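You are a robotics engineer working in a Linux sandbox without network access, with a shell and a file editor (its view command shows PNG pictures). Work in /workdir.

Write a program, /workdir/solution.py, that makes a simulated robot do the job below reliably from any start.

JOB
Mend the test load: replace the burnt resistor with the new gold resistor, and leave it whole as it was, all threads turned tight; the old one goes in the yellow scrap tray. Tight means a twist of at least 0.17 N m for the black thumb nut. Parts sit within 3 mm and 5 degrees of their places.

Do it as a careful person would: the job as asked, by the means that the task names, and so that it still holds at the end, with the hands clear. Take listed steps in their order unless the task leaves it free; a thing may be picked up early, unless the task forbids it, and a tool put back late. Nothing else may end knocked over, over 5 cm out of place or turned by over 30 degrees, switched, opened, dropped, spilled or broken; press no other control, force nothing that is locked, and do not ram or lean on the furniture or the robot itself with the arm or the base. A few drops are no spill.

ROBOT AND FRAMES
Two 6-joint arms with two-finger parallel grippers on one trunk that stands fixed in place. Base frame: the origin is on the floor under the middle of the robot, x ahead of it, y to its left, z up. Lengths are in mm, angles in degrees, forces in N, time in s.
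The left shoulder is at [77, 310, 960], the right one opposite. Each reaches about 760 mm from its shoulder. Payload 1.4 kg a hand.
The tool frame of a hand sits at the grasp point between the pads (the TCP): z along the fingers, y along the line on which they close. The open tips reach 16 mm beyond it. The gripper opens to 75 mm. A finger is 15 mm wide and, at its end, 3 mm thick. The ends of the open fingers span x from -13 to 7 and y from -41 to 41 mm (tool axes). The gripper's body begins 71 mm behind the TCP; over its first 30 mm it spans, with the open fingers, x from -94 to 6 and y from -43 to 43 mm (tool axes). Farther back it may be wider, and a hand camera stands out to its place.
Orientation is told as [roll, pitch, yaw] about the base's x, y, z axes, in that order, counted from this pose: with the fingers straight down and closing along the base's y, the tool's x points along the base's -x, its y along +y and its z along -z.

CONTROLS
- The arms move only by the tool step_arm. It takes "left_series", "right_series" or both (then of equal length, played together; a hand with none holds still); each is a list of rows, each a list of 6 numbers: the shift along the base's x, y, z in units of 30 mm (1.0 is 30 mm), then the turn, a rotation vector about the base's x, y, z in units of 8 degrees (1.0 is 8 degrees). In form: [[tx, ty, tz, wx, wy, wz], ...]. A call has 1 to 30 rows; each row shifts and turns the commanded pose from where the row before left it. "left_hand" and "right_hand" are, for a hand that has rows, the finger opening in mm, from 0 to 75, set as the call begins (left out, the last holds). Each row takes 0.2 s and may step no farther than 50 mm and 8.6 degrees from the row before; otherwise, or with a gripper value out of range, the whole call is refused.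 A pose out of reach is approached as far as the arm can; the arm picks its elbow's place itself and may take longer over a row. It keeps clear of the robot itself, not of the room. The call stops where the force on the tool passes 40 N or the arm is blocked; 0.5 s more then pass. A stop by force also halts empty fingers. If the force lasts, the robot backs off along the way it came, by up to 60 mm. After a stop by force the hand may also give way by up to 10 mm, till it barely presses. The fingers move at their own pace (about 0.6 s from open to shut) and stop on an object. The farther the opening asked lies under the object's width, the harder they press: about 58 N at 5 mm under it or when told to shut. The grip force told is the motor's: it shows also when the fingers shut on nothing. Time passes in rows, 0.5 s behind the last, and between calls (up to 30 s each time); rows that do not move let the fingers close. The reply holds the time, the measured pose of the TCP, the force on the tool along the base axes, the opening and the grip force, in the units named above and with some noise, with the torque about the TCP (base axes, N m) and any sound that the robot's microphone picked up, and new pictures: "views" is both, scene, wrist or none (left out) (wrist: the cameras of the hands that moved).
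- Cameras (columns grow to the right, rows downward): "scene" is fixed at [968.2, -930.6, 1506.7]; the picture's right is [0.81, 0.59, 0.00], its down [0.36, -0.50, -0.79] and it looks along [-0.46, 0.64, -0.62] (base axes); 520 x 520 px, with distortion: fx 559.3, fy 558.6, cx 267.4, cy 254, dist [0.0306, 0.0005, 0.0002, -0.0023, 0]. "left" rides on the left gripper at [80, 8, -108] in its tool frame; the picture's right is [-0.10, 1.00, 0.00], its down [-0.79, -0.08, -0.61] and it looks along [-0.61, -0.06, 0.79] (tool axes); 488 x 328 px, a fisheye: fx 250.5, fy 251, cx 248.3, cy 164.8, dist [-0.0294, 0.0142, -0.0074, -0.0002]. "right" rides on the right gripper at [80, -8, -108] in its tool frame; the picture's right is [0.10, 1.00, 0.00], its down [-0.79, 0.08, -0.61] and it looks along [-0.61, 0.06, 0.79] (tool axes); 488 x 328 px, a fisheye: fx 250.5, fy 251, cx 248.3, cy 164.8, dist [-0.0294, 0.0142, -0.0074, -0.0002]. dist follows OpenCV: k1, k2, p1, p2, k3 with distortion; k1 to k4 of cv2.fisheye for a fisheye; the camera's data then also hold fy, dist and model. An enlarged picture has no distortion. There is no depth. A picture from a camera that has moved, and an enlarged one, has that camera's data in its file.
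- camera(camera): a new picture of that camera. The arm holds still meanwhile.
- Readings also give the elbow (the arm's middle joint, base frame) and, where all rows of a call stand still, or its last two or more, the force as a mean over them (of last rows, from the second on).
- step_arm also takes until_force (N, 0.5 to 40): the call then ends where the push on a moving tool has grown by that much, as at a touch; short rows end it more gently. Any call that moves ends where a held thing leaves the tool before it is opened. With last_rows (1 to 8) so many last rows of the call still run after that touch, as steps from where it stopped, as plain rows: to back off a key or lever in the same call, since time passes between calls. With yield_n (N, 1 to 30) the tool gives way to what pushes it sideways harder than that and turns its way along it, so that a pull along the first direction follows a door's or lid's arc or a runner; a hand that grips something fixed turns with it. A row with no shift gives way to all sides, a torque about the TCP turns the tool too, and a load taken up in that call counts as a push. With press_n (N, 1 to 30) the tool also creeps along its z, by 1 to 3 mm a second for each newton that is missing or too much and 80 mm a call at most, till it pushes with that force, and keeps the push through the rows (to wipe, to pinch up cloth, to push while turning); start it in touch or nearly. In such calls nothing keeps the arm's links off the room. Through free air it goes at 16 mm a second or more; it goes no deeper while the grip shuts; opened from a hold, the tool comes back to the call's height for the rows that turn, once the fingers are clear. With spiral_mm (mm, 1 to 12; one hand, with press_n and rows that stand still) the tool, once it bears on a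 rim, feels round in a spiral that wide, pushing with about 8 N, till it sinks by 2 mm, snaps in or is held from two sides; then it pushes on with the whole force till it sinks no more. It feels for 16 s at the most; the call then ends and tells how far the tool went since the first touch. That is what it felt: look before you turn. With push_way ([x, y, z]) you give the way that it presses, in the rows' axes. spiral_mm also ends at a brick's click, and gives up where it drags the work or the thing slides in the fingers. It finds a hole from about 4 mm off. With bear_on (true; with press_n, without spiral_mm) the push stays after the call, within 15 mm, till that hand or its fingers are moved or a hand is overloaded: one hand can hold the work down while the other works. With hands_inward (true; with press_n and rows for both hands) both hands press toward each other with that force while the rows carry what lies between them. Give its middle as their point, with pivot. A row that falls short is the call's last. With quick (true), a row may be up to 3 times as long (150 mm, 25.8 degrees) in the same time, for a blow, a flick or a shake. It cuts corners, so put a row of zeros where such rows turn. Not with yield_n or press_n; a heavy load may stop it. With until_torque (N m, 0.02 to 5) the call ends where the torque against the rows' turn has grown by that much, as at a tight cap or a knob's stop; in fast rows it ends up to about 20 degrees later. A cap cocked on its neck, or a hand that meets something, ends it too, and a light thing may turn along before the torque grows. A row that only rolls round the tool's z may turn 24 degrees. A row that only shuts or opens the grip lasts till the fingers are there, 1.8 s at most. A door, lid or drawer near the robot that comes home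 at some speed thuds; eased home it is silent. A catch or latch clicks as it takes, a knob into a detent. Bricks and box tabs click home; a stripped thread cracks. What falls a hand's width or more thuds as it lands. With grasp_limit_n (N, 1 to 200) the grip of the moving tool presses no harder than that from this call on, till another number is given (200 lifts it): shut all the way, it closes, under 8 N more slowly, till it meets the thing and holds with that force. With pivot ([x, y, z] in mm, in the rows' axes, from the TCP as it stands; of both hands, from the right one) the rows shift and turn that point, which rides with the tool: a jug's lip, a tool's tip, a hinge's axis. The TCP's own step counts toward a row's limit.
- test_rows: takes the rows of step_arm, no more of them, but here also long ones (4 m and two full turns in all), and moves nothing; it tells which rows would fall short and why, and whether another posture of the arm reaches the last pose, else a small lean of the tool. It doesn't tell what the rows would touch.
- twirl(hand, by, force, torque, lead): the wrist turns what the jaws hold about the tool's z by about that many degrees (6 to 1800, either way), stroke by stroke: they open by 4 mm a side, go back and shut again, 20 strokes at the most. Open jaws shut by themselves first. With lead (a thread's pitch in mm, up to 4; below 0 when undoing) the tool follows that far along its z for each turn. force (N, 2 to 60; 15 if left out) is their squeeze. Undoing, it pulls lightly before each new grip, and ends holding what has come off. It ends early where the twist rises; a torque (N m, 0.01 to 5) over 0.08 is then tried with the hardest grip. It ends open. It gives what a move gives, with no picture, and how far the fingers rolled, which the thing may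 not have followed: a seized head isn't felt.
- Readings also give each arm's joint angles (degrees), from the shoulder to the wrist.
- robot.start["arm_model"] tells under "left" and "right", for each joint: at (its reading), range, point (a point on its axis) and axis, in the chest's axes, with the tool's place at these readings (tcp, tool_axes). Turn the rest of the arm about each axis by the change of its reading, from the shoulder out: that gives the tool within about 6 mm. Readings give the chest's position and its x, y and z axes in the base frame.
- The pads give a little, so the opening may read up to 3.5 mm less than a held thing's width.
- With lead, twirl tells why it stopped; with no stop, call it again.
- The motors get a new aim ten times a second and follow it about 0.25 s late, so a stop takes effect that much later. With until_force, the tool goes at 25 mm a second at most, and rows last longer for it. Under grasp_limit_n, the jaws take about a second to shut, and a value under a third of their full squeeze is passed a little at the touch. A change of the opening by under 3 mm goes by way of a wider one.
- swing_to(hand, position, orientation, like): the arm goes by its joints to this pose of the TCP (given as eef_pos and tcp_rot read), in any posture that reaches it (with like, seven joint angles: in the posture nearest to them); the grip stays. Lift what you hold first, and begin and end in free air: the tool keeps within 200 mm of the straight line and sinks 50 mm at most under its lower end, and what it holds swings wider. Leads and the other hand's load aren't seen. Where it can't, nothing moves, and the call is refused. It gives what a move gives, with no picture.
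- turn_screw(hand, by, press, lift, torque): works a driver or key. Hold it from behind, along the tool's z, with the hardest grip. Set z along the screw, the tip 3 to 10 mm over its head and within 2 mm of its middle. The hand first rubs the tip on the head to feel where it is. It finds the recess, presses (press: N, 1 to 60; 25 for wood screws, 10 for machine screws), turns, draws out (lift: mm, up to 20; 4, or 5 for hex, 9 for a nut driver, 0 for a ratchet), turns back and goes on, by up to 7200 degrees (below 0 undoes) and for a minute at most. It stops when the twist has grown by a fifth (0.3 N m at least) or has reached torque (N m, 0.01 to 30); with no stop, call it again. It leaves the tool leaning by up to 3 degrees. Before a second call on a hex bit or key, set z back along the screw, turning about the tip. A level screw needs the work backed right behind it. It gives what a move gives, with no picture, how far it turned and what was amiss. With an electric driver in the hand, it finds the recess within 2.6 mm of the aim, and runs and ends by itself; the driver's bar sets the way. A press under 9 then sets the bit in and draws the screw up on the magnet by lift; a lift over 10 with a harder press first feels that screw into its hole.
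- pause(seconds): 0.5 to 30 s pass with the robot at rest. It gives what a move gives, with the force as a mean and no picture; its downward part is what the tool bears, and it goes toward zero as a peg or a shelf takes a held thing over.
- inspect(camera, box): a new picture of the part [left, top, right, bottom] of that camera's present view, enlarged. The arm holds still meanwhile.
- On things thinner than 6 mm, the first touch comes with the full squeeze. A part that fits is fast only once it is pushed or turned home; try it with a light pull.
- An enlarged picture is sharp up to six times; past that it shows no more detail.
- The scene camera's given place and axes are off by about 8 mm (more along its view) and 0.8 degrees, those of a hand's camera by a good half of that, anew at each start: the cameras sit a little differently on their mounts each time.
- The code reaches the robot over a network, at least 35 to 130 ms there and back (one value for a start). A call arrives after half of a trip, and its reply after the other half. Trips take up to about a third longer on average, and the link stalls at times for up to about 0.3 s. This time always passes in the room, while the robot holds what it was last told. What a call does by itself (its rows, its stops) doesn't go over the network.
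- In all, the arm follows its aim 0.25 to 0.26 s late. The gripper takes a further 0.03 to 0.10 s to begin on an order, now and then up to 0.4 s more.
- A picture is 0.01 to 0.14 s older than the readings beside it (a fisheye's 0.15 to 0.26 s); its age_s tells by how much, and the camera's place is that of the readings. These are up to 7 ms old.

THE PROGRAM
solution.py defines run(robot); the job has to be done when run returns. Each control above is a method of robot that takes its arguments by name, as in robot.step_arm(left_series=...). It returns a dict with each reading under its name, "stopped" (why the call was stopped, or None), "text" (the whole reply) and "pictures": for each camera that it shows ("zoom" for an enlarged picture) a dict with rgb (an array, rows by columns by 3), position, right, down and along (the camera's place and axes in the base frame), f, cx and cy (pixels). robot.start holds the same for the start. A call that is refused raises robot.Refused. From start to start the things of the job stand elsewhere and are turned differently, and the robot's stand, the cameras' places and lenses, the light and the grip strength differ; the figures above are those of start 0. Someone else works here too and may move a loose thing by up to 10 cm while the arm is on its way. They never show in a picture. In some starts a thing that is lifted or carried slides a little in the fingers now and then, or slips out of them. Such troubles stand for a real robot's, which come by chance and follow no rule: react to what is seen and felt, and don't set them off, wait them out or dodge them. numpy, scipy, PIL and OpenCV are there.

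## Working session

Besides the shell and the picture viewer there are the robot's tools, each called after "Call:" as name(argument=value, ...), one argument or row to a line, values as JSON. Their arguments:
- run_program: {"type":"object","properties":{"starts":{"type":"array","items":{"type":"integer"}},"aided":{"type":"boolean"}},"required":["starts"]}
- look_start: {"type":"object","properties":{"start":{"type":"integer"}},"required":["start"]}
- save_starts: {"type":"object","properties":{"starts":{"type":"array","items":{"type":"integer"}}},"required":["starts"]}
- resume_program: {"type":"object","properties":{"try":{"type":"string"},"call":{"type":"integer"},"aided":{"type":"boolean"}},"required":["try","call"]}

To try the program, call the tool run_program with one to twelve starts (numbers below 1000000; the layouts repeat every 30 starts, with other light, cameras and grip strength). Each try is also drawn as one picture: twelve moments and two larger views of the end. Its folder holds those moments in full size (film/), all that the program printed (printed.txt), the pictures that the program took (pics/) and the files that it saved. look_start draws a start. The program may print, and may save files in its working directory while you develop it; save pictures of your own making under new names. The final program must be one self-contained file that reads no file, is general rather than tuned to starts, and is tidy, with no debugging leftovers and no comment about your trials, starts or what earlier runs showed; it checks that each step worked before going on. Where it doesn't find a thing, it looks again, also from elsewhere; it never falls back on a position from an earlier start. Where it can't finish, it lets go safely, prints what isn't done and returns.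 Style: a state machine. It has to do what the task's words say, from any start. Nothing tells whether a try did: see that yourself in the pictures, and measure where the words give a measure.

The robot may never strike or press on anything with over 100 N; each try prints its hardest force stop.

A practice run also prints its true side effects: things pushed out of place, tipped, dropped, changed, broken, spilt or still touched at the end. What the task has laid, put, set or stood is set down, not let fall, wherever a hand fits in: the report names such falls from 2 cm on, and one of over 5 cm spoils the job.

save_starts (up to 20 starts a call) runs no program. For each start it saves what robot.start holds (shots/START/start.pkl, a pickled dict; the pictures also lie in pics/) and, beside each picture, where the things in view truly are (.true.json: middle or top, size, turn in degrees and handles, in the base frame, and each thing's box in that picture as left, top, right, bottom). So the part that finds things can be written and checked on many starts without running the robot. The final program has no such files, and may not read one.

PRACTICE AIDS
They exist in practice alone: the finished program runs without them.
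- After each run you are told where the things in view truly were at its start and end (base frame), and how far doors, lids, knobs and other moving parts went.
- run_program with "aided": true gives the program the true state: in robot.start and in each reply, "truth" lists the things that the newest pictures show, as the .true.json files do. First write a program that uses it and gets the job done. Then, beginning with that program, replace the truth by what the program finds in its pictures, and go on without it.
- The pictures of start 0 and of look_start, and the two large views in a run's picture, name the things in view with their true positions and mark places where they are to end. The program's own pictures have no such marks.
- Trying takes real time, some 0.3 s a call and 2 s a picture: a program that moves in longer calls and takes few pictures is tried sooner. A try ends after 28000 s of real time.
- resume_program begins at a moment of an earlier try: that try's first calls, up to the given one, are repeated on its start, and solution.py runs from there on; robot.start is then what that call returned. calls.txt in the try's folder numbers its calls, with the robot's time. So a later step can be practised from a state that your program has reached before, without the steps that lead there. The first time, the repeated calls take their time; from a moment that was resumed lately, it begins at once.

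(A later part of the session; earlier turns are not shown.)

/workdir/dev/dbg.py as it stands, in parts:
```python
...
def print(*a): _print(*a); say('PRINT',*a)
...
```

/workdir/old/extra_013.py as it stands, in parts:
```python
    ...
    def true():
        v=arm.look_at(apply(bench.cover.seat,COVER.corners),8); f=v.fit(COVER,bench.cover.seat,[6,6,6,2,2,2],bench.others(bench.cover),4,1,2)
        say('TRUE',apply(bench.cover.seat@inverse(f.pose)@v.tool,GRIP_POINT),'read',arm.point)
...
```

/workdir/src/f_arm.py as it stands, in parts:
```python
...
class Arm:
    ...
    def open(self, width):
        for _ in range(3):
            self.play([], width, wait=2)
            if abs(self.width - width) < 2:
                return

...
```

```bash
cd /workdir; cat dev/dbg.py; echo ------; cat dev/mk.sh; echo ------; cat dev/mock.py; echo -----; cat dev/lib.py; echo ----; cat dev/mall.sh dev/st.sh dev/sl.sh; cat dev/an43.py
```

```text
# ---- dev-only logging
import pickle as _pk, time as _tm, os as _os, sys as _sys, glob as _glob, json as _json
DBG={'views':[],'calls':[],'fits':[]}
_G=globals(); CAP=1500
class _Spy:
    def __init__(s,r): s._r=r; s.n=0
    def __getattr__(s,k):
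        a=getattr(s._r,k)
        if not callable(a) or k=='Refused': return a
        def f(**kw):
            if DBG.get('clock',0)>CAP or _os.path.exists('/workdir/tmp/ABORT') or _os.path.exists('ABORT'): raise RuntimeError('aborted')
            r=a(**kw); s.n+=1
            if 'truth' in r: DBG['truth']=r['truth']
            DBG['n']=s.n; DBG['clock']=r.get('clock',DBG.get('clock'))
            DBG['calls'].append((k,kw,{a:b for a,b in r.items() if a not in('pictures','text')}))
            if r.get('stopped'): say('STOP',r['stopped'][:250])
            if r.get('heard'): say('SOUND',r['heard'],'|',[l for l in r['text'].split('\n') if 'heard' in l or 'sound' in l])
            return r
        return f
_log=open('log.txt','w')
def say(*a):
    np.set_printoptions(precision=2,suppress=True,linewidth=200)
    _print(f"[{DBG.get('n',0)} {DBG.get('clock',0)}]",*[round(float(x),2) if isinstance(x,(float,np.floating)) else x for x in a],file=_log,flush=True)
_print=print
def print(*a): _print(*a); say('PRINT',*a)
_view=Arm.view
def _v(self,picture):
    v=_view(self,picture); v.n=DBG.get('n',0)
    DBG['views'].append(dict(n=v.n,joints=v.joints,width=self.width,camera=v.camera,tool=v.tool,truth=DBG.get('truth')))
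    return v
Arm.view=_v
def _name(shape):
    if len(shape.solids)>8: return 'case%d'%len(shape.solids)
    return next((n for n,s in _G.items() if s is shape and n.isupper()),'tips')
_fit=View.fit
def _f(self,shape,guess,spread,others=(),*a,**k):
    r=_fit(self,shape,guess,spread,others,*a,**k); name=_name(shape)
    DBG['fits'].append((getattr(self,'n',0),name,guess,r.pose,r.support,r.count,self.camera.copy(),spread,[(_name(s),p) for s,p in others],a,k))
    say('  fit',name,r.pose[:3,3],rotvec(r.pose),'d',difference(guess,r.pose)[:3],'sup',r.support,r.count)
    return r
View.fit=_f
_drive=Arm.drive
def _p(self,plan,opening=None,**k):
    _drive(self,plan,opening,**k); f=_sys._getframe(1); who=[]
    while f and len(who)<2:
        if f.f_code.co_name!='play': who.append(f.f_code.co_name)
        f=f.f_back
    say('  ','.'.join(who[::-1]),'at',self.point.round(1),hand_angles(self.tool).round(),'err',difference(self.calibration.tool(self.aim),self.tool).round(1),'F',self.force,'M',self.moment,'w',self.width,self.squeeze)
Arm.drive=_p
def nuts_true(): return [(t['centre'],t.get('yaw'),t.get('tilt')) for t in DBG.get('truth') or [] if 'nut' in t['name']]
_tw=Swing.twist
def _t(self):
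    r=_tw(self); say('   twist %.3f'%r,nuts_true()); return r
Swing.twist=_t
def _consts(): return {n:o for n,o in _G.items() if isinstance(o,(type,Shape)) and not n.startswith('_') or n.startswith('is_')}
class _P(_pk.Pickler):
    def persistent_id(s,o):
        if isinstance(o,_Spy): return 'robot'
        if isinstance(o,np.ndarray) and o.shape==(328,488,4): return 'image'
        return s.ids.get(id(o))
class _U(_pk.Unpickler):
    def persistent_load(s,k): return s.robot if k=='robot' else np.zeros((328,488,4),np.float32) if k=='image' else _G[k]
STATES=[n for n,f in vars(Job).items() if callable(f) and n not in('__init__','run','align','check_hold','hover','comes_free','takes_off') and f.__code__.co_argcount==1]
def _wrap(n):
    f=getattr(Job,n)
    def g(self):
        say('STATE',n,'|',self.agenda[0].words,'tries',self.tries)
        _os.makedirs('ckpt',exist_ok=True)
        with open('ckpt/%04d_%s.pkl'%(DBG.get('n',0),n),'wb') as o:
            p=_P(o); p.ids={id(v):k for k,v in _consts().items()}; p.dump(self)
        if n=='finish': _pk.dump(DBG,open('dbg.pkl','wb')); say('TRUTH',[(t['name'][:9],t['centre'],t.get('yaw'),t.get('tilt')) for t in DBG.get('truth') or [] if 'centre' in t and any(w in t['name'] for w in('nut','resistor','sink','cover','case','kit board','tray'))])
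        if _os.path.exists('/workdir/tmp/ABORT') or _os.path.exists('ABORT'): raise RuntimeError('aborted')
        return f(self)
    g.__name__=n; setattr(Job,n,g)
START=int(_os.getcwd().split('start')[-1].split('_')[0]) if 'start' in _os.getcwd() else -1
if _os.path.exists('/workdir/dev/extra.py'): exec(open('/workdir/dev/extra.py').read())
for _n in STATES: _wrap(_n)
def run(robot):
    spy=_Spy(robot)
    try:
        if robot.start.get('clock',0)>0:
            path=open('/workdir/dev/resume.txt').read().strip(); u=_U(open(path,'rb')); u.robot=spy; job=u.load()
            n,state=_os.path.basename(path)[:-4].split('_',1); spy.n=DBG['n']=int(n)
            first=[getattr(job,state)]; begin=job.begin
            job.begin=lambda: (delattr(job,'begin'),first[0])[1]
            job.run()
        else: Job(spy).run()
    except Exception:
        import traceback; t=traceback.format_exc(); say(t); print('CRASH',t[-300:])
    finally: _pk.dump(DBG,open('dbg.pkl','wb'))
------
#!/bin/sh
cd /workdir; cat src/[a-z]_*.py dev/dbg.py > solution.py; python -c "import ast;ast.parse(open('solution.py').read())"
------
"""kinematic mock with oracle fits: checks logic, reach and clearances"""
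import sys; sys.path.insert(0,'/workdir/dev')
from lib import *
import lib, tab, traceback
rng=np.random.default_rng(0)
class Ob:
    def __init__(s,name,shape,place,col): s.name,s.shape,s.place,s.col=name,shape,place,np.array(col,float); s.fixed=None; s.turns=0
class Mock:
    class Refused(Exception): pass
    def __init__(s,n,verbose=False):
        s.start=pickle.load(open(f'/workdir/shots/{n}/start.pkl','rb')); T=tab.truth(n); s.verbose=verbose
        c=np.array([t for t in T if t['name']=='red vented cover'][0]['centre']); s.W=W=flat(c[0],c[1],800)
        g=[t for t in T if t['name']=='gold resistor' and t['centre'][2]!=826][0]; y=[t for t in T if t['name']=='yellow scrap tray']
        R=rot([0,0,g['yaw']+90])
        if g['tilt']>45: R=R@rot([90*(1 if n%4 else -1),0,0])
        elif g['tilt']:
            out=np.array([-1,0,0]) if g['centre'][0]-c[0]<-60 else np.array([1,0,0]) if g['centre'][0]-c[0]>60 else np.array([0,1,0])
            R=rot(np.cross(UP,out)*g['tilt'])@R
        G,K=(220,170,40),(30,30,30)
        s.obs=[Ob('nutL',NUT,W@flat(0,72,55),K),Ob('nutR',NUT,W@flat(0,-72,55),K),Ob('cover',COVER,W@flat(0,0,52),(210,70,60)),Ob('sink',SINK,W@flat(0,0,36),K),
               Ob('burnt',BURNT,W@flat(0,0,16),(60,48,35)),Ob('spare',RESISTOR,pose(np.array(g['centre'])-10*R[:,2],R),G),
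               Ob('tray',Shape(TRAY.solids+[Prism(rectangle(0,0,120,90),0,4)]),flat(*y[0]['centre'][:2],808,y[0]['yaw']+90) if y else W@flat(0,-175,8),(230,200,30))]
        s.O={o.name:o for o in s.obs}
        for k in('nutL','nutR'): s.O[k].fixed='thread'
        s.O['burnt'].fixed='snap'
        s.static=[Ob('case',case_shape(()),W,(150,150,155)),Ob('board',BOARD,W,(80,170,165))]+[Ob('gold',RESISTOR,W@flat(0,y,16),G) for y in(-42,42)]
        s.ch={k:Chain(s.start,k) for k in('left','right')}; s.cmd={k:s.ch[k].tool.copy() for k in s.ch}; s.tool=dict(s.cmd); s.q={k:s.ch[k].zero.copy() for k in s.ch}
        s.mount=inverse(s.ch['left'].tool)@camera_pose(s.start['pictures']['left']); s.w=75.; s.heard=None; s.held=None; s.t=0; s.n=0; s.pics=0; s.mz=0; s.bad=set(); s.mingap=(99,'')
        s.lens=View(s.start['pictures']['left'],0)
    def reply(s,**k):
        s.n+=1; r=dict(stopped=None,text='',clock=s.t,heard=s.heard,**k); s.heard=None
        for a in s.ch:
            T=s.tool[a]; y,l,ro=hand_angles(T); q=np.zeros(7); q[MOVING_JOINTS]=s.q[a]
            r.update({a+'_eef_pos':T[:3,3],a+'_tcp_rot':[ro,-l,y],a+'_joint angles':q,a+'_width':s.w,a+'_grip_force':20*(s.held is not None),a+'_wrist_force':[0,0,0],a+'_moment':[0,0,s.mz]})
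        return r
    def support(s,o,P):
        L=inverse(s.W)@P; x,y=L[:2,3]
        if abs(x)<3 and o.name.startswith('nut') and abs(abs(y)-72)<3: return 861
        if abs(x)<3 and abs(y)<3: return 800+{'cover':52,'sink':36,'spare':16,'burnt':16}[o.name]
        if (abs((inverse(s.O['tray'].place)@P)[:2,3])<[57,42]).all(): return s.O['tray'].place[2,3]+4
        return 808 if abs(x+10)<85 and abs(y)<235 else 800
    def step_arm(s,left_series=None,right_series=None,left_hand=None,quick=False,grasp_limit_n=None):
        a='left' if left_series else 'right'; rows=np.array(left_series or right_series)*np.repeat([30,8],3)
        assert len(rows)<=30
        if grasp_limit_n: s.lim=grasp_limit_n
        for r in rows:
            if length(r[:3])>50*(3 if quick else 1) or length(r[3:])>8.6*(3 if quick else 1): raise Exception(f'row too long {r}')
        if left_hand is not None:
            if left_hand>0 and s.held:
                o=s.held; s.held=None
                if not o.fixed:
                    p=Part('',o.shape,0,0); p.place=o.place; up=resting(p)[:3,2]; m=apply(o.place,o.shape.corners.mean(0)); ax=np.cross(up,UP)
                    if length(ax)>1e-6: o.place=about(m,unit(ax)*np.degrees(np.arcsin(length(ax))))@o.place
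                    fall=apply(o.place,o.shape.corners)[:,2].min()-s.support(o,o.place); o.place=raised(o.place,-fall)
                    if fall>3: s.bad.add(f'fall {o.name} {fall:.0f}')
            if left_hand>0 or not s.held: s.w=left_hand
            if left_hand==0 and not s.held:
                T=s.tool['left']; g=apply(T,GRIP_POINT); o=min(s.obs[:6],key=lambda o:o.shape.gaps(apply(inverse(o.place),[g]))[0])
                if o.shape.gaps(apply(inverse(o.place),[g]))[0]<0:
                    if o.name=='spare' and not o.fixed: o.place=about(g,wrap(hand_angles(T)[0]-heading(o.place),90)*UP*(tilt(o.place)>45 or abs(wrap(hand_angles(T)[0]-heading(o.place),90))>12))@o.place
                    s.held=o; s.rel=inverse(T)@o.place; s.w=np.ptp(apply(s.rel,o.shape.solids[-1].corners)[:,1])
        for r in rows:
            s.t+=.2; old=s.tool[a]; s.cmd[a]=moved(s.cmd[a],r); qc=s.ch[a].solve(s.cmd[a],s.q[a]); T=s.ch[a].place(np.clip(s.q[a],qc-JOINT_DRAG*.9,qc+JOINT_DRAG*.9)); o=s.held if a=='left' else None
            if o:
                P=T@s.rel
                if o.fixed=='thread':
                    d=wrap(heading(T)-heading(old)); s.mz=0
                    o.turns+=d/360
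                    if o.turns<0: s.mz=min(-o.turns*360*.0155,.9); o.turns=max(o.turns,-(.03 if s.lim<20 else .2))
                    z=855+np.clip(o.turns,0,6); side=length(P[:2,3]-o.place[:2,3])
                    if side>2.5: s.bad.add(f'nut pushed {side:.0f}')
                    o.place=flat(*o.place[:2,3],z)
                    if o.turns>6: o.fixed=None
                    else: T=raised(T,z-P[2,3])
                elif o.fixed=='snap':
                    if P[2,3]-816>3: o.fixed=None; s.heard='pop'
                    else: T=raised(T,816-P[2,3])
                if not o.fixed:
                    d=s.support(o,P)-apply(P,o.shape.corners)[:,2].min()
                    if d>0 and (d<25 and not(o.name=='spare' and s.support(o,P)==808 and tilt(P)>8 and tilt(P)<18)): T=raised(T,d)
                    o.place=T@s.rel
                    if o.name.startswith('nut') and s.support(o,P)==861 and d>-.1 and wrap(heading(T)-heading(old))<-2: o.fixed='thread'; o.turns=6
                    if o.name=='spare' and s.support(o,P)==816 and d>2: o.fixed='snap'; s.heard='snap'
            q=s.ch[a].solve(T,s.q[a]); assert q is not None
            if (q<s.ch[a].limits[:,0]).any() or (q>s.ch[a].limits[:,1]).any(): s.bad.add('limit '+a)
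            s.q[a]=q; s.tool[a]=T
            if a=='left':
                pts=apply(T,hand_probes(round(s.w))); pts=pts[pts[:,2]<900]
                if len(pts):
                    for b in s.obs+s.static:
                        if b is s.held: continue
                        g=b.shape.gaps(apply(inverse(b.place),pts)).min()
                        if g<s.mingap[0]: s.mingap=(round(g,1),b.name,s.n)
                    if pts[:,2].min()<800: s.bad.add('table')
        s.t+=.6
        return s.reply()
    def render(s,pic,size):
        C=s.tool['left']@s.mount; pic=dict(pic,position=C[:3,3],right=C[:3,0],down=C[:3,1],along=C[:3,2],rgb=np.zeros((*size,3),np.uint8))
        v=View(pic,s.w); v.camera=C; px=np.stack(np.meshgrid(np.arange(size[1]),np.arange(size[0])),-1).reshape(-1,2)
        G=v.on_plane(px,800); D=G-v.eye; t=np.ones(len(px)); col=np.tile([90.,86,80],(len(px),1))
        for o in s.obs+s.static:
            back=inverse(o.place); e=apply(back,v.eye)
            for so in o.shape.solids:
                u=v.project(apply(o.place,Shape([so]).probes(30))); I=np.flatnonzero(((px>=u.min(0)-3)&(px<=u.max(0)+3)).all(1))
                d=D[I]@back[:3,:3].T; rate=d@so.planes[:,:3].T; out=so.planes[:,:3]@e+so.planes[:,3]; cr=-out/np.where(abs(rate)<1e-9,1e-9,rate)
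                en=np.where(rate<0,cr,0).max(1); le=np.where(rate>=0,cr,9).min(1); hit=(en<le)&(en<t[I]); J=I[hit]; t[J]=en[hit]; col[J]=o.col
                if o.shape is RESISTOR:
                    p=e+d[hit]*en[hit,None]; ink=(p[:,2]>19.9)&(abs(p[:,1])<4)&(np.sin(p[:,0]*.6+(p[:,0]/14)**2+p[:,1]*.3)>.3)&(p[:,0]<12); col[J[ink]]*=.3
        pic['rgb']=col.reshape(*size,3).astype(np.uint8); s.pics+=1; return pic
    def camera(s,camera): return s.reply(pictures={camera:s.render(s.start['pictures']['left'],(328,488))})
    def inspect(s,camera,box):
        l=s.lens; assert box[2]>box[0] and box[3]>box[1] and min(box)>=0
        u=(np.array([[box[0],box[1]],[box[2],box[3]],[box[0],box[3]],[box[2],box[1]]])-l.centre)/l.focal; r=np.hypot(*u.T)[:,None]+1e-9; u=u/r*np.tan(np.minimum(r,1.1))
        f=200/np.ptp(u,axis=0).max(); return s.reply(pictures={'zoom':s.render(dict(f=f,cx=-u[:,0].min()*f,cy=-u[:,1].min()*f),tuple((np.ptp(u,axis=0)*f+1).astype(int)[::-1]))})
def oracle(self,shape,guess,spread,others=(),search=0,turn=0,reach=1.5):
    M=lib.M; info=np.diag([100.]*6)
    if not shape.solids: return Fit(np.eye(4),1.,50,info)
    toV=self.camera@inverse(M.tool['left']@M.mount)
    if shape is STUD: return Fit(guess,.9,20,info)
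    if len(shape.solids)>8: cands=[M.W]
    else: cands=[o.place for o in M.obs if o.shape is shape or (shape is BLOCK and o.name=='spare') or (shape is TRAY_OUTLINE and o.name=='tray')]
    out=[]
    for P in cands:
        P=toV@P
        if shape is NUT: alts=[P@flat(0,0,0,heading(guess)-heading(P))]
        elif shape is BLOCK: alts=[rolled(P,a,b) for a in(0,90,180,270) for b in(0,180)]
        else: alts=[P,P@flat(0,0,0,180)]
        out+=alts
    P=min(out,key=lambda P:length(difference(guess,P)))
    d=difference(guess,P); n=len(self.visible_edges(shape,P,others))
    if length(d[:3])>search+reach+12 or length(d[3:])>30: return Fit(guess,0.,0,info*0)
    return Fit(moved(P,rng.normal(0,1,6)*.05),.9,n,info)
View.fit=oracle
def one(n,verbose):
    M=lib.M=Mock(n); t0=time.time(); job=Job(M); trace=[]
    orig=job.finish
    for name in [k for k,f in vars(Job).items() if callable(f) and k in('approach','carry','let_go','recover','tighten')]:
        def w(f=getattr(job,name),name=name):
            r=f()
            if name=='carry': trace.append(f"{job.part.name[:5]}>{job.goal[:2,3].round().astype(int)}{heading(job.goal):.0f}/{hand_angles(job.goal@inverse(job.part.hold))[:2].round().astype(int)}")
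            if name=='tighten': trace.append(f'swing{job.swing.high-job.swing.low:.0f}' if job.swing else '')
            if verbose: print(name,M.n,job.agenda[0].words)
            return r
        setattr(job,name,w)
    try: job.run()
    except Exception: traceback.print_exc()
    L={o.name:inverse(M.W)@o.place for o in M.obs}
    print(n,'calls',M.n,'pics',M.pics,'t',round(M.t),'cpu',round(time.time()-t0),M.bad,M.mingap,'spare',L['spare'][:3,3].round(1),round(heading(L['spare'])),'nuts',[round(M.O[k].turns,2) for k in('nutL','nutR')]); print('   ',' '.join(trace),flush=True)
if __name__=='__main__':
    for n in sys.argv[1:]:
        if n!='v': one(int(n),'v' in sys.argv)
-----
import glob,json,pickle,os,sys,time
sys.path[:0]=['/workdir/dev','/workdir']
from mont import mont
for f in sorted(glob.glob('/workdir/src/[a-z]_*.py')): exec(compile(open(f).read(),f,'exec'))
np.set_printoptions(precision=2,suppress=True,linewidth=200)
def loadpic(f):
    f=f[:-4] if f.endswith('.png') else f
    d=json.load(open(f+'.json')); d['rgb']=cv2.imread(f+'.png')[:,:,::-1].copy(); return d
def overlay(v,items,k=1,others=(),gain=1.):
    items=[(*i,others)[:3] for i in items]
    im=cv2.resize(np.clip(255*(v.image[:,:,2::-1]/255)**(1/gain),0,255).astype(np.uint8),None,fx=k,fy=k,interpolation=cv2.INTER_CUBIC)
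    for j,(shape,place,others) in enumerate(items):
        rows=shape.edges(apply(inverse(place),v.eye)); P=apply(place,rows[:,:3]); ok=v.sees(P,others)
        for u,o in zip(v.project(P),ok):
            if o: cv2.circle(im,tuple(np.round(((u+.5)*k-.5)*16).astype(int)),12,[(0,255,0),(255,0,255),(255,255,0),(0,128,255)][j%4],-1,cv2.LINE_AA,4)
    return im
def shape_of(n): return case_shape(() if n=='case10' else (-42,42)) if n.startswith('case') else globals().get(n)
class Run:
    def __init__(s,d):
        s.d='/workdir/runs/'+d; s.D=pickle.load(open(s.d+'/dbg.pkl','rb')); s.views={v['n']:v for v in s.D['views']}
        num=lambda f:int(os.path.basename(f).split('_')[0])
        fs=sorted([f for f in glob.glob(s.d+'/pics/*.png') if num(f)>0],key=num); s.files=dict(zip(sorted(s.views)[::-1],fs[::-1]))
        s.start=int(d.split('start')[1])
    def view(s,n):
        m=s.views[n]; v=View(loadpic(s.files[n]),m['width']); v.joints=m['joints']; v.camera=m['camera']; v.tool=m['tool']; v.truth=m['truth']; v.n=n; return v
    def fits(s,n=None,name=None): return [f for f in s.D['fits'] if (n is None or f[0]==n) and (name is None or f[1]==name)]
    def over(s,n,k=1,gain=1.):
        v=s.view(n); fs=s.fits(n)
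        if fs: v.tool=fs[-1][6]@inverse(v.camera)@v.tool; v.camera=fs[-1][6]
        return overlay(v,[(shape_of(f[1]),f[3],[(shape_of(n),p) for n,p in f[8]] if len(f)>8 else ()) for f in fs if shape_of(f[1])],k,gain=gain)
    def calls(s,a,b):
        for i,(k,kw,r) in enumerate(s.D['calls'][a-1:b],a):
            if 'left_eef_pos' in r: print(i,k,len(kw.get('left_series',[])),(np.sum(kw.get('left_series',[[0]*6]),0)*np.repeat([30,8],3)).round(1),r['left_eef_pos'],r['left_tcp_rot'],np.array(r['left_joint angles'])[MOVING_JOINTS].round(0),r['left_wrist_force'],r['left_width'],(r['stopped'] or '')[:40])
----
#!/bin/sh
cd /workdir; mkdir -p tmp/m; echo "$@" | tr ' ' '\n' | OMP_NUM_THREADS=1 xargs -P2 -I{} sh -c 'timeout 900 python dev/mock.py {} > tmp/m/{}.txt 2>&1'; for n in "$@"; do tail -n 12 tmp/m/$n.txt | cut -c1-420; done
#!/bin/sh
# dev/st.sh RUN pattern : state/sound/print lines
grep -E "STATE|SOUND|PRINT|STOP" /workdir/runs/$1/log.txt | grep -v "STATE begin" | awk -v p="$2" 'index($0,p){f=1} f' | sed 's/ | /|/; s/STATE //' | cut -c1-${3:-90}
#!/bin/sh
awk -F'[][ ]' -v a=$2 -v b=$3 '$2>=a && $2<=b' /workdir/runs/$1/log.txt | grep -v "^\[[0-9 .]*\] TRUTH" | sed 's/  */ /g' | cut -c1-${4:-170}
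import sys; sys.path.insert(0,'/workdir/dev')
from lib import *
grid = np.stack(np.meshgrid(np.arange(-22, 22.1, .5), np.arange(-5, 5.1, .5), [20.5]), -1)[:, :, 0]
def pr(view,place):
    I=cv2.GaussianBlur(np.abs(view.colours(apply(place, grid))[..., :2].sum(2))+1,(0,0),1.6)
    return I/cv2.GaussianBlur(I,(61,1),10)-1
lab=[];pl=[]
for d in sorted(glob.glob('/workdir/runs/01[45]_start*')):
    R=Run(os.path.basename(d)); seen=set(); k=0
    for f in R.fits(name='BLOCK'):
        if f[4]<.5 or f[0] in seen or f[0] not in R.files: continue
        T=R.views[f[0]]['truth']; c=[t for t in T if t['name']=='test load case']
        g=[t for t in T if t['name']=='gold resistor' and (t['centre'][2]!=826 or t['tilt'])]
        if not g or tilt(resting(type('P',(),dict(place=f[3],shape=RESISTOR))))>25: continue
        key=(tuple(g[0]['centre']),tuple((f[6][:3,3]/20).round()))
        if key in seen: continue
        seen|={f[0],key}; v=R.view(f[0]); v.camera=f[6]; row=[]
        for roll in(0,90,-90,180):
            sc=[]
            for doubt in range(-24,25,8):
                P=rolled(f[3],roll+doubt)
                if unit(v.eye-apply(P,20*UP))@P[:3,2]>.25:
                    a=np.abs(pr(v,P)); sc.append([a.std(),np.median(a),np.percentile(a,35)])
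            P=rolled(f[3],roll)
            if unit(v.eye-apply(P,20*UP))@P[:3,2]>.25:
                sc=np.max(sc,0).round(3)
                if g[0]['tilt']<30: (lab if P[2,2]>.7 else pl).append((*sc,R.start,f[0]))
                else: row.append((round(P[2,2],1),sc[1:].tolist()))
        if row: print(d[-11:],f[0],g[0]['tilt'],*row)
lab=np.array(lab);pl=np.array(pl)
print(len(lab),len(pl)); print('label low',lab[np.argsort(lab[:,1])[:5]].round(3).tolist()); print('plain high',pl[np.argsort(-pl[:,1])[:6]].round(3).tolist())
```

```bash
cd /workdir; for r in 4 13; do echo "== $r"; dev/st.sh 015_start$r "fit the new" 150 | head -50; done; echo == 8; dev/st.sh 015_start8 "fit the cover" 150 | head -30; echo == 16; dev/st.sh 015_start16 "fit the new" 150 | head -12
```

```text
== 4
[309 521.0] put_in|fit the new resistor tries 0.25
[314 527.7] plan_hold|fit the new resistor tries 0.25
[314 527.7] approach|fit the new resistor tries 0.25
[319 534.9] grasp|fit the new resistor tries 0.25
[326 545.8] lift|fit the new resistor tries 0.25
[330 550.2] carry|fit the new resistor tries 0.25
[332 555.6] set_down|fit the new resistor tries 0.25
[341 563.9] let_go|fit the new resistor tries 0.25
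[344 568.1] put_in|fit the new resistor tries 0.5
[346 572.1] approach|fit the new resistor tries 0.5
[351 578.3] grasp|fit the new resistor tries 0.5
[359 591.2] lift|fit the new resistor tries 0.5
[363 595.6] carry|fit the new resistor tries 0.5
[365 602.5] STOP stopped in row 25 (left hand): the held thing left the tool; the commanded pose is now the measured one
[365 602.5] PRINT Could not fit the new resistor: the arm was stopped: stopped in row 25 (left hand): the held thing left the tool; the commanded pose
[365 602.5] recover|fit the new resistor tries 1.5
[369 607.7] put_in|fit the new resistor tries 1.75
[378 616.4] plan_hold|fit the new resistor tries 1.75
[378 616.4] approach|fit the new resistor tries 1.75
[381 622.6] PRINT Could not fit the new resistor: the new resistor does not show where it should be
[381 622.6] recover|fit the new resistor tries 2.75
[383 625.9] put_in|fit the new resistor tries 3.0
[388 634.0] plan_hold|fit the new resistor tries 3.0
[388 634.0] approach|fit the new resistor tries 3.0
[393 642.8] grasp|fit the new resistor tries 3.0
[399 652.2] lift|fit the new resistor tries 3.0
[403 656.4] carry|fit the new resistor tries 3.0
[406 663.0] set_down|fit the new resistor tries 3.0
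[408 663.0] PRINT Could not fit the new resistor: a pose on the way is out of reach
[408 663.0] recover|fit the new resistor tries 4.0
[413 668.5] carry|fit the new resistor tries 4.0
[417 677.0] PRINT Could not fit the new resistor: there is no place to put the new resistor
[417 677.0] recover|fit the new resistor tries 5.0
[422 682.2] carry|fit the new resistor tries 5.0
[425 684.1] PRINT Could not fit the new resistor: there is no place to put the new resistor
[425 684.1] recover|fit the new resistor tries 6.0
[430 689.8] carry|fit the new resistor tries 6.0
[433 691.7] PRINT Could not fit the new resistor: there is no place to put the new resistor
[433 691.7] recover|fit the new resistor tries 7.0
[438 697.3] carry|fit the new resistor tries 7.0
[441 699.2] PRINT Could not fit the new resistor: there is no place to put the new resistor
[441 699.2] give_up|fit the new resistor tries 8.0
[507 767.7] PRINT Not done: fit the new resistor; fit the heat sink; fit the cover; fit the left thumb nut; fit the right thumb nut; take the hand cle
== 13
[300 508.4] put_in|fit the new resistor tries 0.25
[302 512.1] approach|fit the new resistor tries 0.25
[307 519.5] grasp|fit the new resistor tries 0.25
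[312 526.9] lift|fit the new resistor tries 0.25
[316 531.3] carry|fit the new resistor tries 0.25
[318 533.7] STOP stopped in row 8 (left hand): the held thing left the tool; the commanded pose is now the measured one
[318 533.7] PRINT Could not fit the new resistor: the arm was stopped: stopped in row 8 (left hand): the held thing left the tool; the commanded pose 
[318 533.7] recover|fit the new resistor tries 1.25
[322 538.5] put_in|fit the new resistor tries 1.5
[334 549.3] plan_hold|fit the new resistor tries 1.5
[334 549.3] PRINT Could not fit the new resistor: there is no way to take hold of the new resistor
[334 549.3] recover|fit the new resistor tries 2.5
[337 553.0] put_in|fit the new resistor tries 2.75
[342 558.6] plan_hold|fit the new resistor tries 2.75
[342 558.6] approach|fit the new resistor tries 2.75
[345 562.3] PRINT Could not fit the new resistor: the new resistor does not show where it should be
[345 562.3] recover|fit the new resistor tries 3.75
[347 565.9] put_in|fit the new resistor tries 4.0
[358 576.9] plan_hold|fit the new resistor tries 4.0
[358 576.9] approach|fit the new resistor tries 4.0
[363 583.7] grasp|fit the new resistor tries 4.0
[369 592.8] lift|fit the new resistor tries 4.0
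[373 597.2] carry|fit the new resistor tries 4.0
[375 602.9] set_down|fit the new resistor tries 4.0
[382 608.5] let_go|fit the new resistor tries 4.0
[385 612.3] put_in|fit the new resistor tries 4.25
[423 647.5] PRINT Could not fit the new resistor: the new resistor is not to be found
[423 647.5] recover|fit the new resistor tries 5.25
[425 650.1] put_in|fit the new resistor tries 5.5
[459 680.9] PRINT Could not fit the new resistor: the new resistor is not to be found
[459 680.9] recover|fit the new resistor tries 6.5
[461 683.4] put_in|fit the new resistor tries 6.75
[496 713.8] approach|fit the new resistor tries 6.75
[502 721.2] PRINT Could not fit the new resistor: the new resistor does not show where it should be
[502 721.2] give_up|fit the new resistor tries 7.75
[505 726.0] PRINT Not done: fit the new resistor; fit the heat sink; fit the cover; fit the left thumb nut; fit the right thumb nut; take the hand cle
== 8
[426 687.8] put_in|fit the cover tries 0.25
[428 691.8] approach|fit the cover tries 0.25
[431 694.9] PRINT Could not fit the cover: the cover does not show where it should be
[431 694.9] recover|fit the cover tries 1.25
[433 698.8] put_in|fit the cover tries 1.5
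[439 704.5] approach|fit the cover tries 1.5
[444 712.1] grasp|fit the cover tries 1.5
[450 720.6] lift|fit the cover tries 1.5
[454 725.2] carry|fit the cover tries 1.5
[456 729.7] STOP stopped in row 17 (left hand): the held thing left the tool; the commanded pose is now the measured one
[456 729.7] PRINT Could not fit the cover: the arm was stopped: stopped in row 17 (left hand): the held thing left the tool; the commanded pose is now
[456 729.7] recover|fit the cover tries 2.5
[459 733.4] put_in|fit the cover tries 2.75
[486 769.7] PRINT Could not fit the cover: the cover is not to be found
[486 769.7] recover|fit the cover tries 3.75
[488 772.1] put_in|fit the cover tries 4.0
[512 801.3] PRINT Could not fit the cover: the cover is not to be found
[512 801.3] recover|fit the cover tries 5.0
[514 803.6] put_in|fit the cover tries 5.25
[537 833.5] PRINT Could not fit the cover: the cover is not to be found
[537 833.5] recover|fit the cover tries 6.25
[539 835.8] put_in|fit the cover tries 6.5
[562 865.5] PRINT Could not fit the cover: the cover is not to be found
[562 865.5] give_up|fit the cover tries 7.5
[565 870.2] PRINT Not done: fit the cover; fit the left thumb nut; fit the right thumb nut; take the hand clear
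== 16
[316 525.8] put_in|fit the new resistor tries 0.25
[320 532.5] plan_hold|fit the new resistor tries 0.25
[320 532.5] PRINT Could not fit the new resistor: there is no way to take hold of the new resistor
[320 532.5] recover|fit the new resistor tries 1.25
[322 535.0] put_in|fit the new resistor tries 1.5
[326 542.4] plan_hold|fit the new resistor tries 1.5
[326 542.4] PRINT Could not fit the new resistor: there is no way to take hold of the new resistor
[326 542.4] recover|fit the new resistor tries 2.5
[328 544.9] put_in|fit the new resistor tries 2.75
[332 552.3] plan_hold|fit the new resistor tries 2.75
[332 552.3] PRINT Could not fit the new resistor: there is no way to take hold of the new resistor
[332 552.3] recover|fit the new resistor tries 3.75
```

```bash
cd /workdir; for d in runs/01[1-5]_start*; do grep -H "STOP" $d/log.txt 2>/dev/null | cut -c1-260; done; ls runs; cat dev/an33.py; cat dev/an38.py; cat dev/tab.py | head -30
```

```text
runs/011_start28/log.txt:[100 167.7] STOP stopped in row 10 (left hand): the force on the tool passed its limit at 40 N (the readings are from after the stop); the commanded pose is now the me
runs/011_start28/log.txt:[104 176.1] STOP stopped in row 10 (left hand): the force on the tool passed its limit at 42 N (the readings are from after the stop); the commanded pose is now the me
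runs/011_start28/log.txt:[106 184.5] STOP stopped in row 10 (left hand): the force on the tool passed its limit at 40 N (the readings are from after the stop); the commanded pose is now the me
runs/011_start28/log.txt:[108 192.6] STOP stopped in row 10 (left hand): the force on the tool passed its limit at 40 N (the readings are from after the stop); the commanded pose is now the me
runs/011_start28/log.txt:[196 332.4] STOP stopped in row 3 (left hand): the force on the tool passed its limit at 41 N (the readings are from after the stop); the commanded pose is now the mea
runs/011_start28/log.txt:[198 334.8] STOP stopped in row 2 (left hand): the force on the tool passed its limit at 43 N (the readings are from after the stop); the commanded pose is now the mea
runs/012_start2/log.txt:[623 830.6] STOP stopped in row 2 (left hand): the force on the tool passed its limit at 40 N (the readings are from after the stop); the commanded pose is now the measured one
runs/013_start28/log.txt:[44 67.8] STOP stopped in row 27 (left hand): the torque grew by the amount asked; the commanded pose is now the measured one
runs/013_start28/log.txt:[69 92.7] STOP stopped in row 10 (left hand): the torque grew by the amount asked; the commanded pose is now the measured one
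runs/013_start28/log.txt:[94 116.2] STOP stopped in row 6 (left hand): the torque grew by the amount asked; the commanded pose is now the measured one
runs/013_start28/log.txt:[119 142.6] STOP stopped in row 15 (left hand): the torque grew by the amount asked; the commanded pose is now the measured one
runs/014_start3/log.txt:[566 886.7] STOP stopped in row 2 (left hand): the held thing left the tool; the commanded pose is now the measured one
runs/014_start7/log.txt:[284 485.4] STOP stopped in row 7 (left hand): the held thing left the tool; the commanded pose is now the measured one
runs/015_start13/log.txt:[318 533.7] STOP stopped in row 8 (left hand): the held thing left the tool; the commanded pose is now the measured one
runs/015_start4/log.txt:[365 602.5] STOP stopped in row 25 (left hand): the held thing left the tool; the commanded pose is now the measured one
runs/015_start8/log.txt:[456 729.7] STOP stopped in row 17 (left hand): the held thing left the tool; the commanded pose is now the measured one
003_start1
004_start0
005_start2
006_start2
007_start2
008_start2
009_start1
009_start10
009_start13
009_start5
010_start14
010_start28
010_start4
011_start14
011_start28
011_start4
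012_start10
012_start14
012_start2
012_start6
013_start10
013_start14
013_start2
013_start28
013_start4
013_start5
013_start6
014_start0
014_start1
014_start10
014_start13
014_start22
014_start24
014_start25
014_start29
014_start3
014_start4
014_start7
014_start9
015_start0
015_start1
015_start10
015_start13
015_start16
015_start18
015_start24
015_start25
015_start4
015_start7
015_start8
015_start9
import sys,re; sys.path.insert(0,'/workdir/dev')
from lib import *
d=sys.argv[1]; a,b=int(sys.argv[2]),int(sys.argv[3]); key=sys.argv[4]
D=pickle.load(open('/workdir/runs/'+d+'/dbg.pkl','rb'))
last=None
for v in D['views']:
    if a<=v['n']<=b and v['truth']:
        T={t['name']:t for t in v['truth']}
        s=[(t['name'][:14],t.get('centre'),t.get('yaw'),t.get('tilt')) for t in v['truth'] if key in t['name']]
        if s!=last: print(v['n'],s)
        last=s
import sys; sys.path.insert(0,'/workdir/dev')
from mock import *
n=int(sys.argv[1]); M=lib.M=Mock(n); job=Job(M); b=job.bench; arm=job.arm
arm.calibration.origin=inverse(M.W)
for p in b.parts: p.place=None
b.case=case_shape((-42,42)); sp=b.spare; sp.place=inverse(M.W)@M.O['spare'].place
leans=eval(sys.argv[2]); offs=eval(sys.argv[3])
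things=[('board',BOARD),('brk',BRACKETS),('case',b.case)]
for g in sp.grips:
    for off in offs:
      for lean in leans:
        t=resting(sp)@hand_above(g.tips,g.yaw+off,lean)
        q=[arm.calibration.joints_for(x) for x in (t,raised(t,45))]
        if q[0] is None or arm.chain.margin(q[0],0)<0: continue
        P=apply(raised(t,3),hand_probes(g.opening)); G=[(round(sh.gaps(P).min(),1),nm,hand_probes(g.opening)[sh.gaps(P).argmin()].round().tolist()) for nm,sh in things]+[(round(P[:,2].min(),1),'table',hand_probes(g.opening)[P[:,2].argmin()].round().tolist())]
        print(g.yaw,g.tips,off,lean,hand_angles(t).round(),q[0].round(),[round(arm.chain.margin(x)) for x in q],*min(G))cat: dev/tab.py: No such file or directory
```

```bash
cd /workdir; tail -n 3 tmp/m/*.txt | cut -c1-330 | head -70; cat tab.py; python - <<'E'
import json
print(json.dumps(json.load(open('/workdir/shots/4/pics/000_scene.true.json')))[:2500])
E
```

```text
==> tmp/m/0.txt <==
The test load is mended.
0 calls 715 pics 164 t 970 cpu 27 set() (np.float64(3.2), 'cover', 33) spare [-0.   0.2 16. ] 0 nuts [np.float64(-0.08), np.float64(-0.08)]
    left >[  0 132]-60/[-20  22] right>[-50 132]-30/[-33  29] cover>[ -4 340]0/[ 0 22] heat >[  0 472]90/[ 0 22] burnt>[   0 -175]-45/[-45  40] new r>[0 0]0/[ 0 29] heat >[0 0]0/[-90  22] cover>[0 0]0/[ 0 22] left >[ 0 72]-60/[-30  22] swing140 right>[  0 -72]-45/[-45  29] swing80

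==> tmp/m/1.txt <==
The test load is mended.
1 calls 701 pics 164 t 975 cpu 29 set() (np.float64(3.2), 'cover', 35) spare [ 0.1  0.1 16. ] 0 nuts [np.float64(-0.07), np.float64(-0.07)]
    left >[  0 132]-60/[-18  22] right>[-50 132]-30/[-30  36] cover>[  0 340]0/[ 0 22] heat >[  0 472]90/[ 0 22] burnt>[   0 -175]-60/[-60  40] new r>[-26 198]0/[-90  22] new r>[0 0]0/[ 0 22] heat >[0 0]0/[-90  22] cover>[0 0]0/[ 0 22] left >[ 0 72]-75/[-45  22] swing160 right>[  0 -72]-45/[-45  36] swing100

==> tmp/m/11.txt <==
The test load is mended.
11 calls 715 pics 163 t 989 cpu 23 set() (np.float64(3.1), 'cover', 549) spare [ 0.   0.1 16. ] 0 nuts [np.float64(-0.08), np.float64(-0.08)]
    left >[  0 132]-90/[-33  22] right>[-50 132]-30/[-27  22] cover>[  0 340]0/[ 0 22] heat >[  0 472]90/[ 0 22] burnt>[   0 -175]-60/[-60  36] new r>[-26 198]0/[-90  22] new r>[0 0]0/[ 0 22] heat >[0 0]0/[-90  22] cover>[0 0]0/[ 0 22] left >[ 0 72]-90/[-30  22] swing180 right>[  0 -72]-45/[-45  22] swing100

==> tmp/m/12.txt <==
The test load is mended.
12 calls 637 pics 153 t 908 cpu 22 set() (np.float64(3.2), 'cover', 509) spare [-0.1  0.  16.1] 0 nuts [np.float64(-0.08), np.float64(-0.08)]
    left >[ 28 132]-90/[-20  22] right>[-64 130]-60/[-18  22] cover>[  0 340]0/[ 0 22] heat >[  0 472]90/[ 0 22] burnt>[   0 -175]-45/[-45  22] new r>[0 0]0/[ 0 22] heat >[0 0]0/[-90  22] cover>[0 0]0/[ 0 22] left >[ 0 72]-105/[-15  22] swing180 right>[  0 -72]-105/[-45  22] swing160

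==> tmp/m/15.txt <==
The test load is mended.
15 calls 680 pics 157 t 949 cpu 22 set() (np.float64(3.2), 'cover', 514) spare [-0.1 -0.  16. ] 0 nuts [np.float64(-0.09), np.float64(-0.07)]
    left >[-18 132]-90/[-33  22] right>[-76 124]-30/[-27  22] cover>[ -2 340]0/[ 0 22] heat >[  0 472]90/[ 0 22] burnt>[   0 -175]-60/[-60  36] new r>[0 0]0/[ 0 22] heat >[0 0]0/[-90  22] cover>[0 0]0/[ 0 22] left >[ 0 72]-90/[-30  22] swing180 right>[  0 -72]-45/[-45  22] swing100

==> tmp/m/16.txt <==
The test load is mended.
16 calls 709 pics 171 t 963 cpu 29 set() (np.float64(3.1), 'board', 471) spare [-0.1 -0.  16. ] 0 nuts [np.float64(-0.08), np.float64(-0.08)]
    left >[  0 132]-60/[10 22] right>[ 50 132]-30/[ 4 22] cover>[  0 340]0/[ 0 22] heat >[  0 188]90/[ 0 22] burnt>[   0 -175]-30/[-30  29] new r>[ 26 484]0/[ 6 44] new r>[0 0]0/[ 0 36] heat >[0 0]0/[-90  22] cover>[0 0]0/[ 0 22] left >[ 0 72]-75/[-15  22] swing160 right>[  0 -72]-60/[-30  22] swing120

==> tmp/m/17.txt <==
The test load is mended.
17 calls 679 pics 157 t 941 cpu 22 set() (np.float64(3.2), 'cover', 531) spare [-0.1 -0.1 16. ] 0 nuts [np.float64(-0.09), np.float64(-0.08)]
    left >[  0 132]-90/[-33  22] right>[ 50 132]-30/[-27  22] cover>[  0 340]0/[ 0 22] heat >[-24 186]90/[ 0 22] burnt>[   0 -175]-60/[-60  36] new r>[0 0]0/[ 0 22] heat >[0 0]0/[-90  22] cover>[0 0]0/[ 0 22] left >[ 0 72]-90/[-30  22] swing180 right>[  0 -72]-45/[-45  22] swing100

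==> tmp/m/18.txt <==
The test load is mended.
18 calls 746 pics 173 t 1012 cpu 31 {'fall spare 3'} (np.float64(-0.3), 'board', 30) spare [ 0.   0.  16.1] 0 nuts [np.float64(-0.08), np.float64(-0.07)]
    new r>[-72 150]40/[-50 -14] left >[  0 132]-60/[-6 22] right>[ 50 132]-30/[-11  29] cover>[  0 340]0/[ 0 22] heat >[-12 214]90/[ 0 22] burnt>[   0 -175]-45/[-45  36] new r>[-52 484]0/[90 22] new r>[0 0]0/[ 0 22] heat >[0 0]0/[-90  22] cover>[0 0]0/[ 0 22] left >[ 0 72]-75/[-15  22] swing140 right>[  0 -72]-60/[-30  29] swing

==> tmp/m/19.txt <==
The test load is mended.
19 calls 703 pics 163 t 972 cpu 24 set() (np.float64(3.2), 'board', 183) spare [ 0.1  0.1 16.1] 0 nuts [np.float64(-0.08), np.float64(-0.08)]
    left >[  0 132]-60/[-4 22] right>[-50 132]-30/[-19  22] cover>[-56 344]0/[ 0 22] heat >[ 34 350]0/[-90  22] burnt>[   0 -175]-45/[-45  36] new r>[-18 200]0/[-90  22] new r>[0 0]0/[ 0 22] heat >[0 0]0/[-90  22] cover>[0 0]0/[ 0 22] left >[ 0 72]-60/[-30  22] swing160 right>[  0 -72]-45/[-45  22] swing100

==> tmp/m/2.txt <==
The test load is mended.
2 calls 707 pics 173 t 981 cpu 25 set() (np.float64(2.2), 'case', 368) spare [ 0. -0. 16.] 0 nuts [np.float64(-0.16), np.float64(-0.16)]
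    left >[  8 132]-90/[-33  22] right>[ 56 130]-30/[-27  22] cover>[ -2 340]0/[ 0 22] heat >[  0 472]90/[ 0 22] burnt>[   0 -175]-60/[-60  36] new r>[-72 200]-20/[70 22] new r>[0 0]0/[ 0 22] heat >[0 0]0/[-90  22] cover>[0 0]0/[ 0 22] left >[ 0 72]-90/[-30  22] swing180 right>[  0 -72]-45/[-45  22] swing100

==> tmp/m/20.txt <==
The test load is mended.
20 calls 710 pics 164 t 967 cpu 24 set() (np.float64(3.2), 'cover', 32) spare [ 0.1  0.1 16.1] 0 nuts [np.float64(-0.08), np.float64(-0.08)]
    left >[  0 132]-60/[-6 22] right>[ 50 132]-30/[-11  29] cover>[  0 340]0/[ 0 22] heat >[  0 188]90/[ 0 22] burnt>[   0 -175]-45/[-45  36] new r>[-74 478]40/[-50  22] new r>[0 0]0/[ 0 22] heat >[0 0]0/[-90  22] cover>[0 0]0/[ 0 22] left >[ 0 72]-75/[-15  22] swing140 right>[  0 -72]-60/[-30  29] swing100

==> tmp/m/21.txt <==
The test load is mended.
21 calls 643 pics 153 t 922 cpu 23 set() (np.float64(3.1), 'cover', 503) spare [ 0.   0.3 16. ] 0 nuts [np.float64(-0.08), np.float64(-0.08)]
    left >[  0 132]-90/[-23  22] right>[ 50 132]-60/[-12  22] cover>[ 30 346]0/[ 0 22] heat >[  0 478]90/[ 0 22] burnt>[   0 -175]-45/[-45  22] new r>[0 0]0/[ 0 22] heat >[0 0]0/[-90  22] cover>[0 0]0/[ 0 22] left >[ 0 72]-120/[-30  22] swing180 right>[  0 -72]-105/[-45  22] swing180

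==> tmp/m/23.txt <==
The test load is mended.
23 calls 714 pics 163 t 990 cpu 24 set() (np.float64(3.1), 'cover', 548) spare [ 0.   0.1 16. ] 0 nuts [np.float64(-0.08), np.float64(-0.08)]
    left >[  0 132]-90/[-33  22] right>[ 50 132]-30/[-27  22] cover>[  0 340]0/[ 0 22] heat >[-24 186]90/[ 0 22] burnt>[   0 -175]-60/[-60  36] new r>[-52 484]0/[90 22] new r>[0 0]0/[ 0 22] heat >[0 0]0/[-90  22] cover>[0 0]0/[ 0 22] left >[ 0 72]-90/[-30  22] swing180 right>[  0 -72]-45/[-45  22] swing100

==> tmp/m/24.txt <==
The test load is mended.
24 calls 715 pics 162 t 969 cpu 22 set() (np.float64(3.2), 'cover', 33) spare [ 0.1  0.1 16. ] 0 nuts [np.float64(-0.08), np.float64(-0.08)]
    left >[  0 132]-60/[-20  22] right>[-50 132]-30/[-33  29] cover>[  0 420]0/[ 0 22] heat >[-20 186]90/[ 0 22] burnt>[   0 -175]-45/[-45  40] new r>[0 0]0/[ 0 22] heat >[0 0]0/[-90  22] cover>[0 0]0/[ 0 22] left >[ 0 72]-60/[-30  22] swing140 right>[  0 -72]-45/[-45  29] swing80

import json,pickle,sys
import numpy as np
def truth(s):
    out={}
    for c in ['scene','left','right']:
        for t in json.load(open(f'/workdir/shots/{s}/pics/000_{c}.true.json'))['things']:
            k=(t['name'],tuple(t.get('centre',t.get('top',[]))))
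            out.setdefault(k,dict(t,seen=[]))
            if 'box' in t: out[k]['seen'].append(c)
    return list(out.values())
if __name__=='__main__':
  for s in range(30):
    T=truth(s)
    st=pickle.load(open(f'/workdir/shots/{s}/start.pkl','rb'))
    cov=[t for t in T if t['name']=='red vented cover']
    c=np.array(cov[0]['centre']) if cov else None
    g=[t for t in T if t['name']=='gold resistor' and t['centre'][2]!=826]
    b=[t for t in T if t['name']=='burnt resistor']
    y=[t for t in T if t['name']=='yellow scrap tray']
    print(s,'cov',c,cov[0]['yaw'],''.join(x[0] for x in cov[0]['seen']),'| new',[(t['centre'],t['yaw'],t['tilt'],''.join(x[0] for x in t['seen'])) for t in g],'| b',[t['centre'][1]-c[1] for t in b],'| tray',[(t['centre'][:2],t['yaw']) for t in y],'| L',np.round(st['left_eef_pos']),'R',np.round(st['right_eef_pos']),np.round(st['right_tcp_rot']),'cam',np.round(st['pictures']['scene']['position']))
{"time_s": 0.0, "things": [{"name": "black heat sink", "centre": [510.0, 150.0, 844.0], "size": [160.0, 36.0, 16.0], "yaw": -90.0, "tilt": 0, "foot_top_z": [836.0, 852.0], "box": [236, 241, 258, 250]}, {"name": "red vented cover", "centre": [510.0, 150.0, 864.0], "size": [176.0, 92.0, 24.0], "yaw": -90.0, "tilt": 0, "foot_top_z": [852.0, 876.0], "box": [223, 234, 267, 254]}, {"name": "gold resistor", "centre": [510.0, 192.0, 826.0], "size": [18.0, 56.0, 20.0], "yaw": -90.0, "tilt": 0, "foot_top_z": [816.0, 836.0]}, {"name": "gold resistor", "centre": [430.0, 177.0, 818.0], "size": [18.0, 56.0, 20.0], "yaw": 30.0, "tilt": 0, "foot_top_z": [808.0, 828.0], "box": [231, 259, 243, 269]}, {"name": "gold resistor", "centre": [510.0, 108.0, 826.0], "size": [18.0, 56.0, 20.0], "yaw": -90.0, "tilt": 0, "foot_top_z": [816.0, 836.0]}, {"name": "black thumb nut",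 "centre": [510.0, 222.0, 863.0], "size": [25.0, 25.0, 15.0], "yaw": -90.0, "tilt": 0, "foot_top_z": [855.0, 870.0]}, {"name": "black thumb nut", "centre": [510.0, 78.0, 863.0], "size": [25.0, 25.0, 15.0], "yaw": -90.0, "tilt": 0, "foot_top_z": [855.0, 870.0], "box": [259, 240, 265, 246]}, {"name": "burnt resistor", "centre": [510.0, 150.0, 826.0], "size": [18.0, 56.0, 20.0], "yaw": -90.0, "tilt": 0, "foot_top_z": [816.0, 836.0]}, {"name": "scrap tray", "top": [510.0, -25.0, 812.0], "size": [84.0, 114.0], "yaw": -90.0}, {"name": "test load leaflet", "centre": [488.0, -409.0, 933.0], "size": [420.0, 193.0, 265.0], "yaw": -91.0, "tilt": 0, "foot_top_z": [800.0, 1065.0], "box": [326, 201, 490, 292]}, {"name": "test load case", "centre": [510.0, 150.0, 835.0], "size": [176.0, 92.0, 55.0], "yaw": -90.0, "tilt": 0, "foot_top_z": [808.0, 863.0], "box": [222, 238, 267, 260]}, {"name": "teal kit board", "centre": [500.0, 150.0, 806.0], "size": [470.0, 170.0, 13.0], "yaw": -90.0, "tilt": 0, "foot_top_z": [800.0, 813.0], "box": [186, 236, 300, 274]}, {"name": "flux pen", "centre": [626.0, -235.0, 806.0], "size": [121.0, 13.0, 11.0], "yaw": -88.0, "tilt": 0, "foot_top_z": [800.0, 811.0], "box": [319, 234, 338, 237]}, {"name": "yellow scrap tray", "centre": [510.0, -25.0, 821.0], "size": [90.0, 120.0, 26.0], "yaw": -90.0, "tilt": 0, "foot_top_z": [808.0, 834.0], "box": [274, 238, 297, 265]}, {"name": "blue heat mat", "centre": [700.0, -235.0, 801.0], "size": [150.0, 110.0, 2.0], "yaw": -90.0, "tilt": 0, "foot_top_z": [800.0, 802.0], "box": [315, 215, 342, 234]}, {"name": "blue repair board", "centre": [705.0, -235.0, 804.0]
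```

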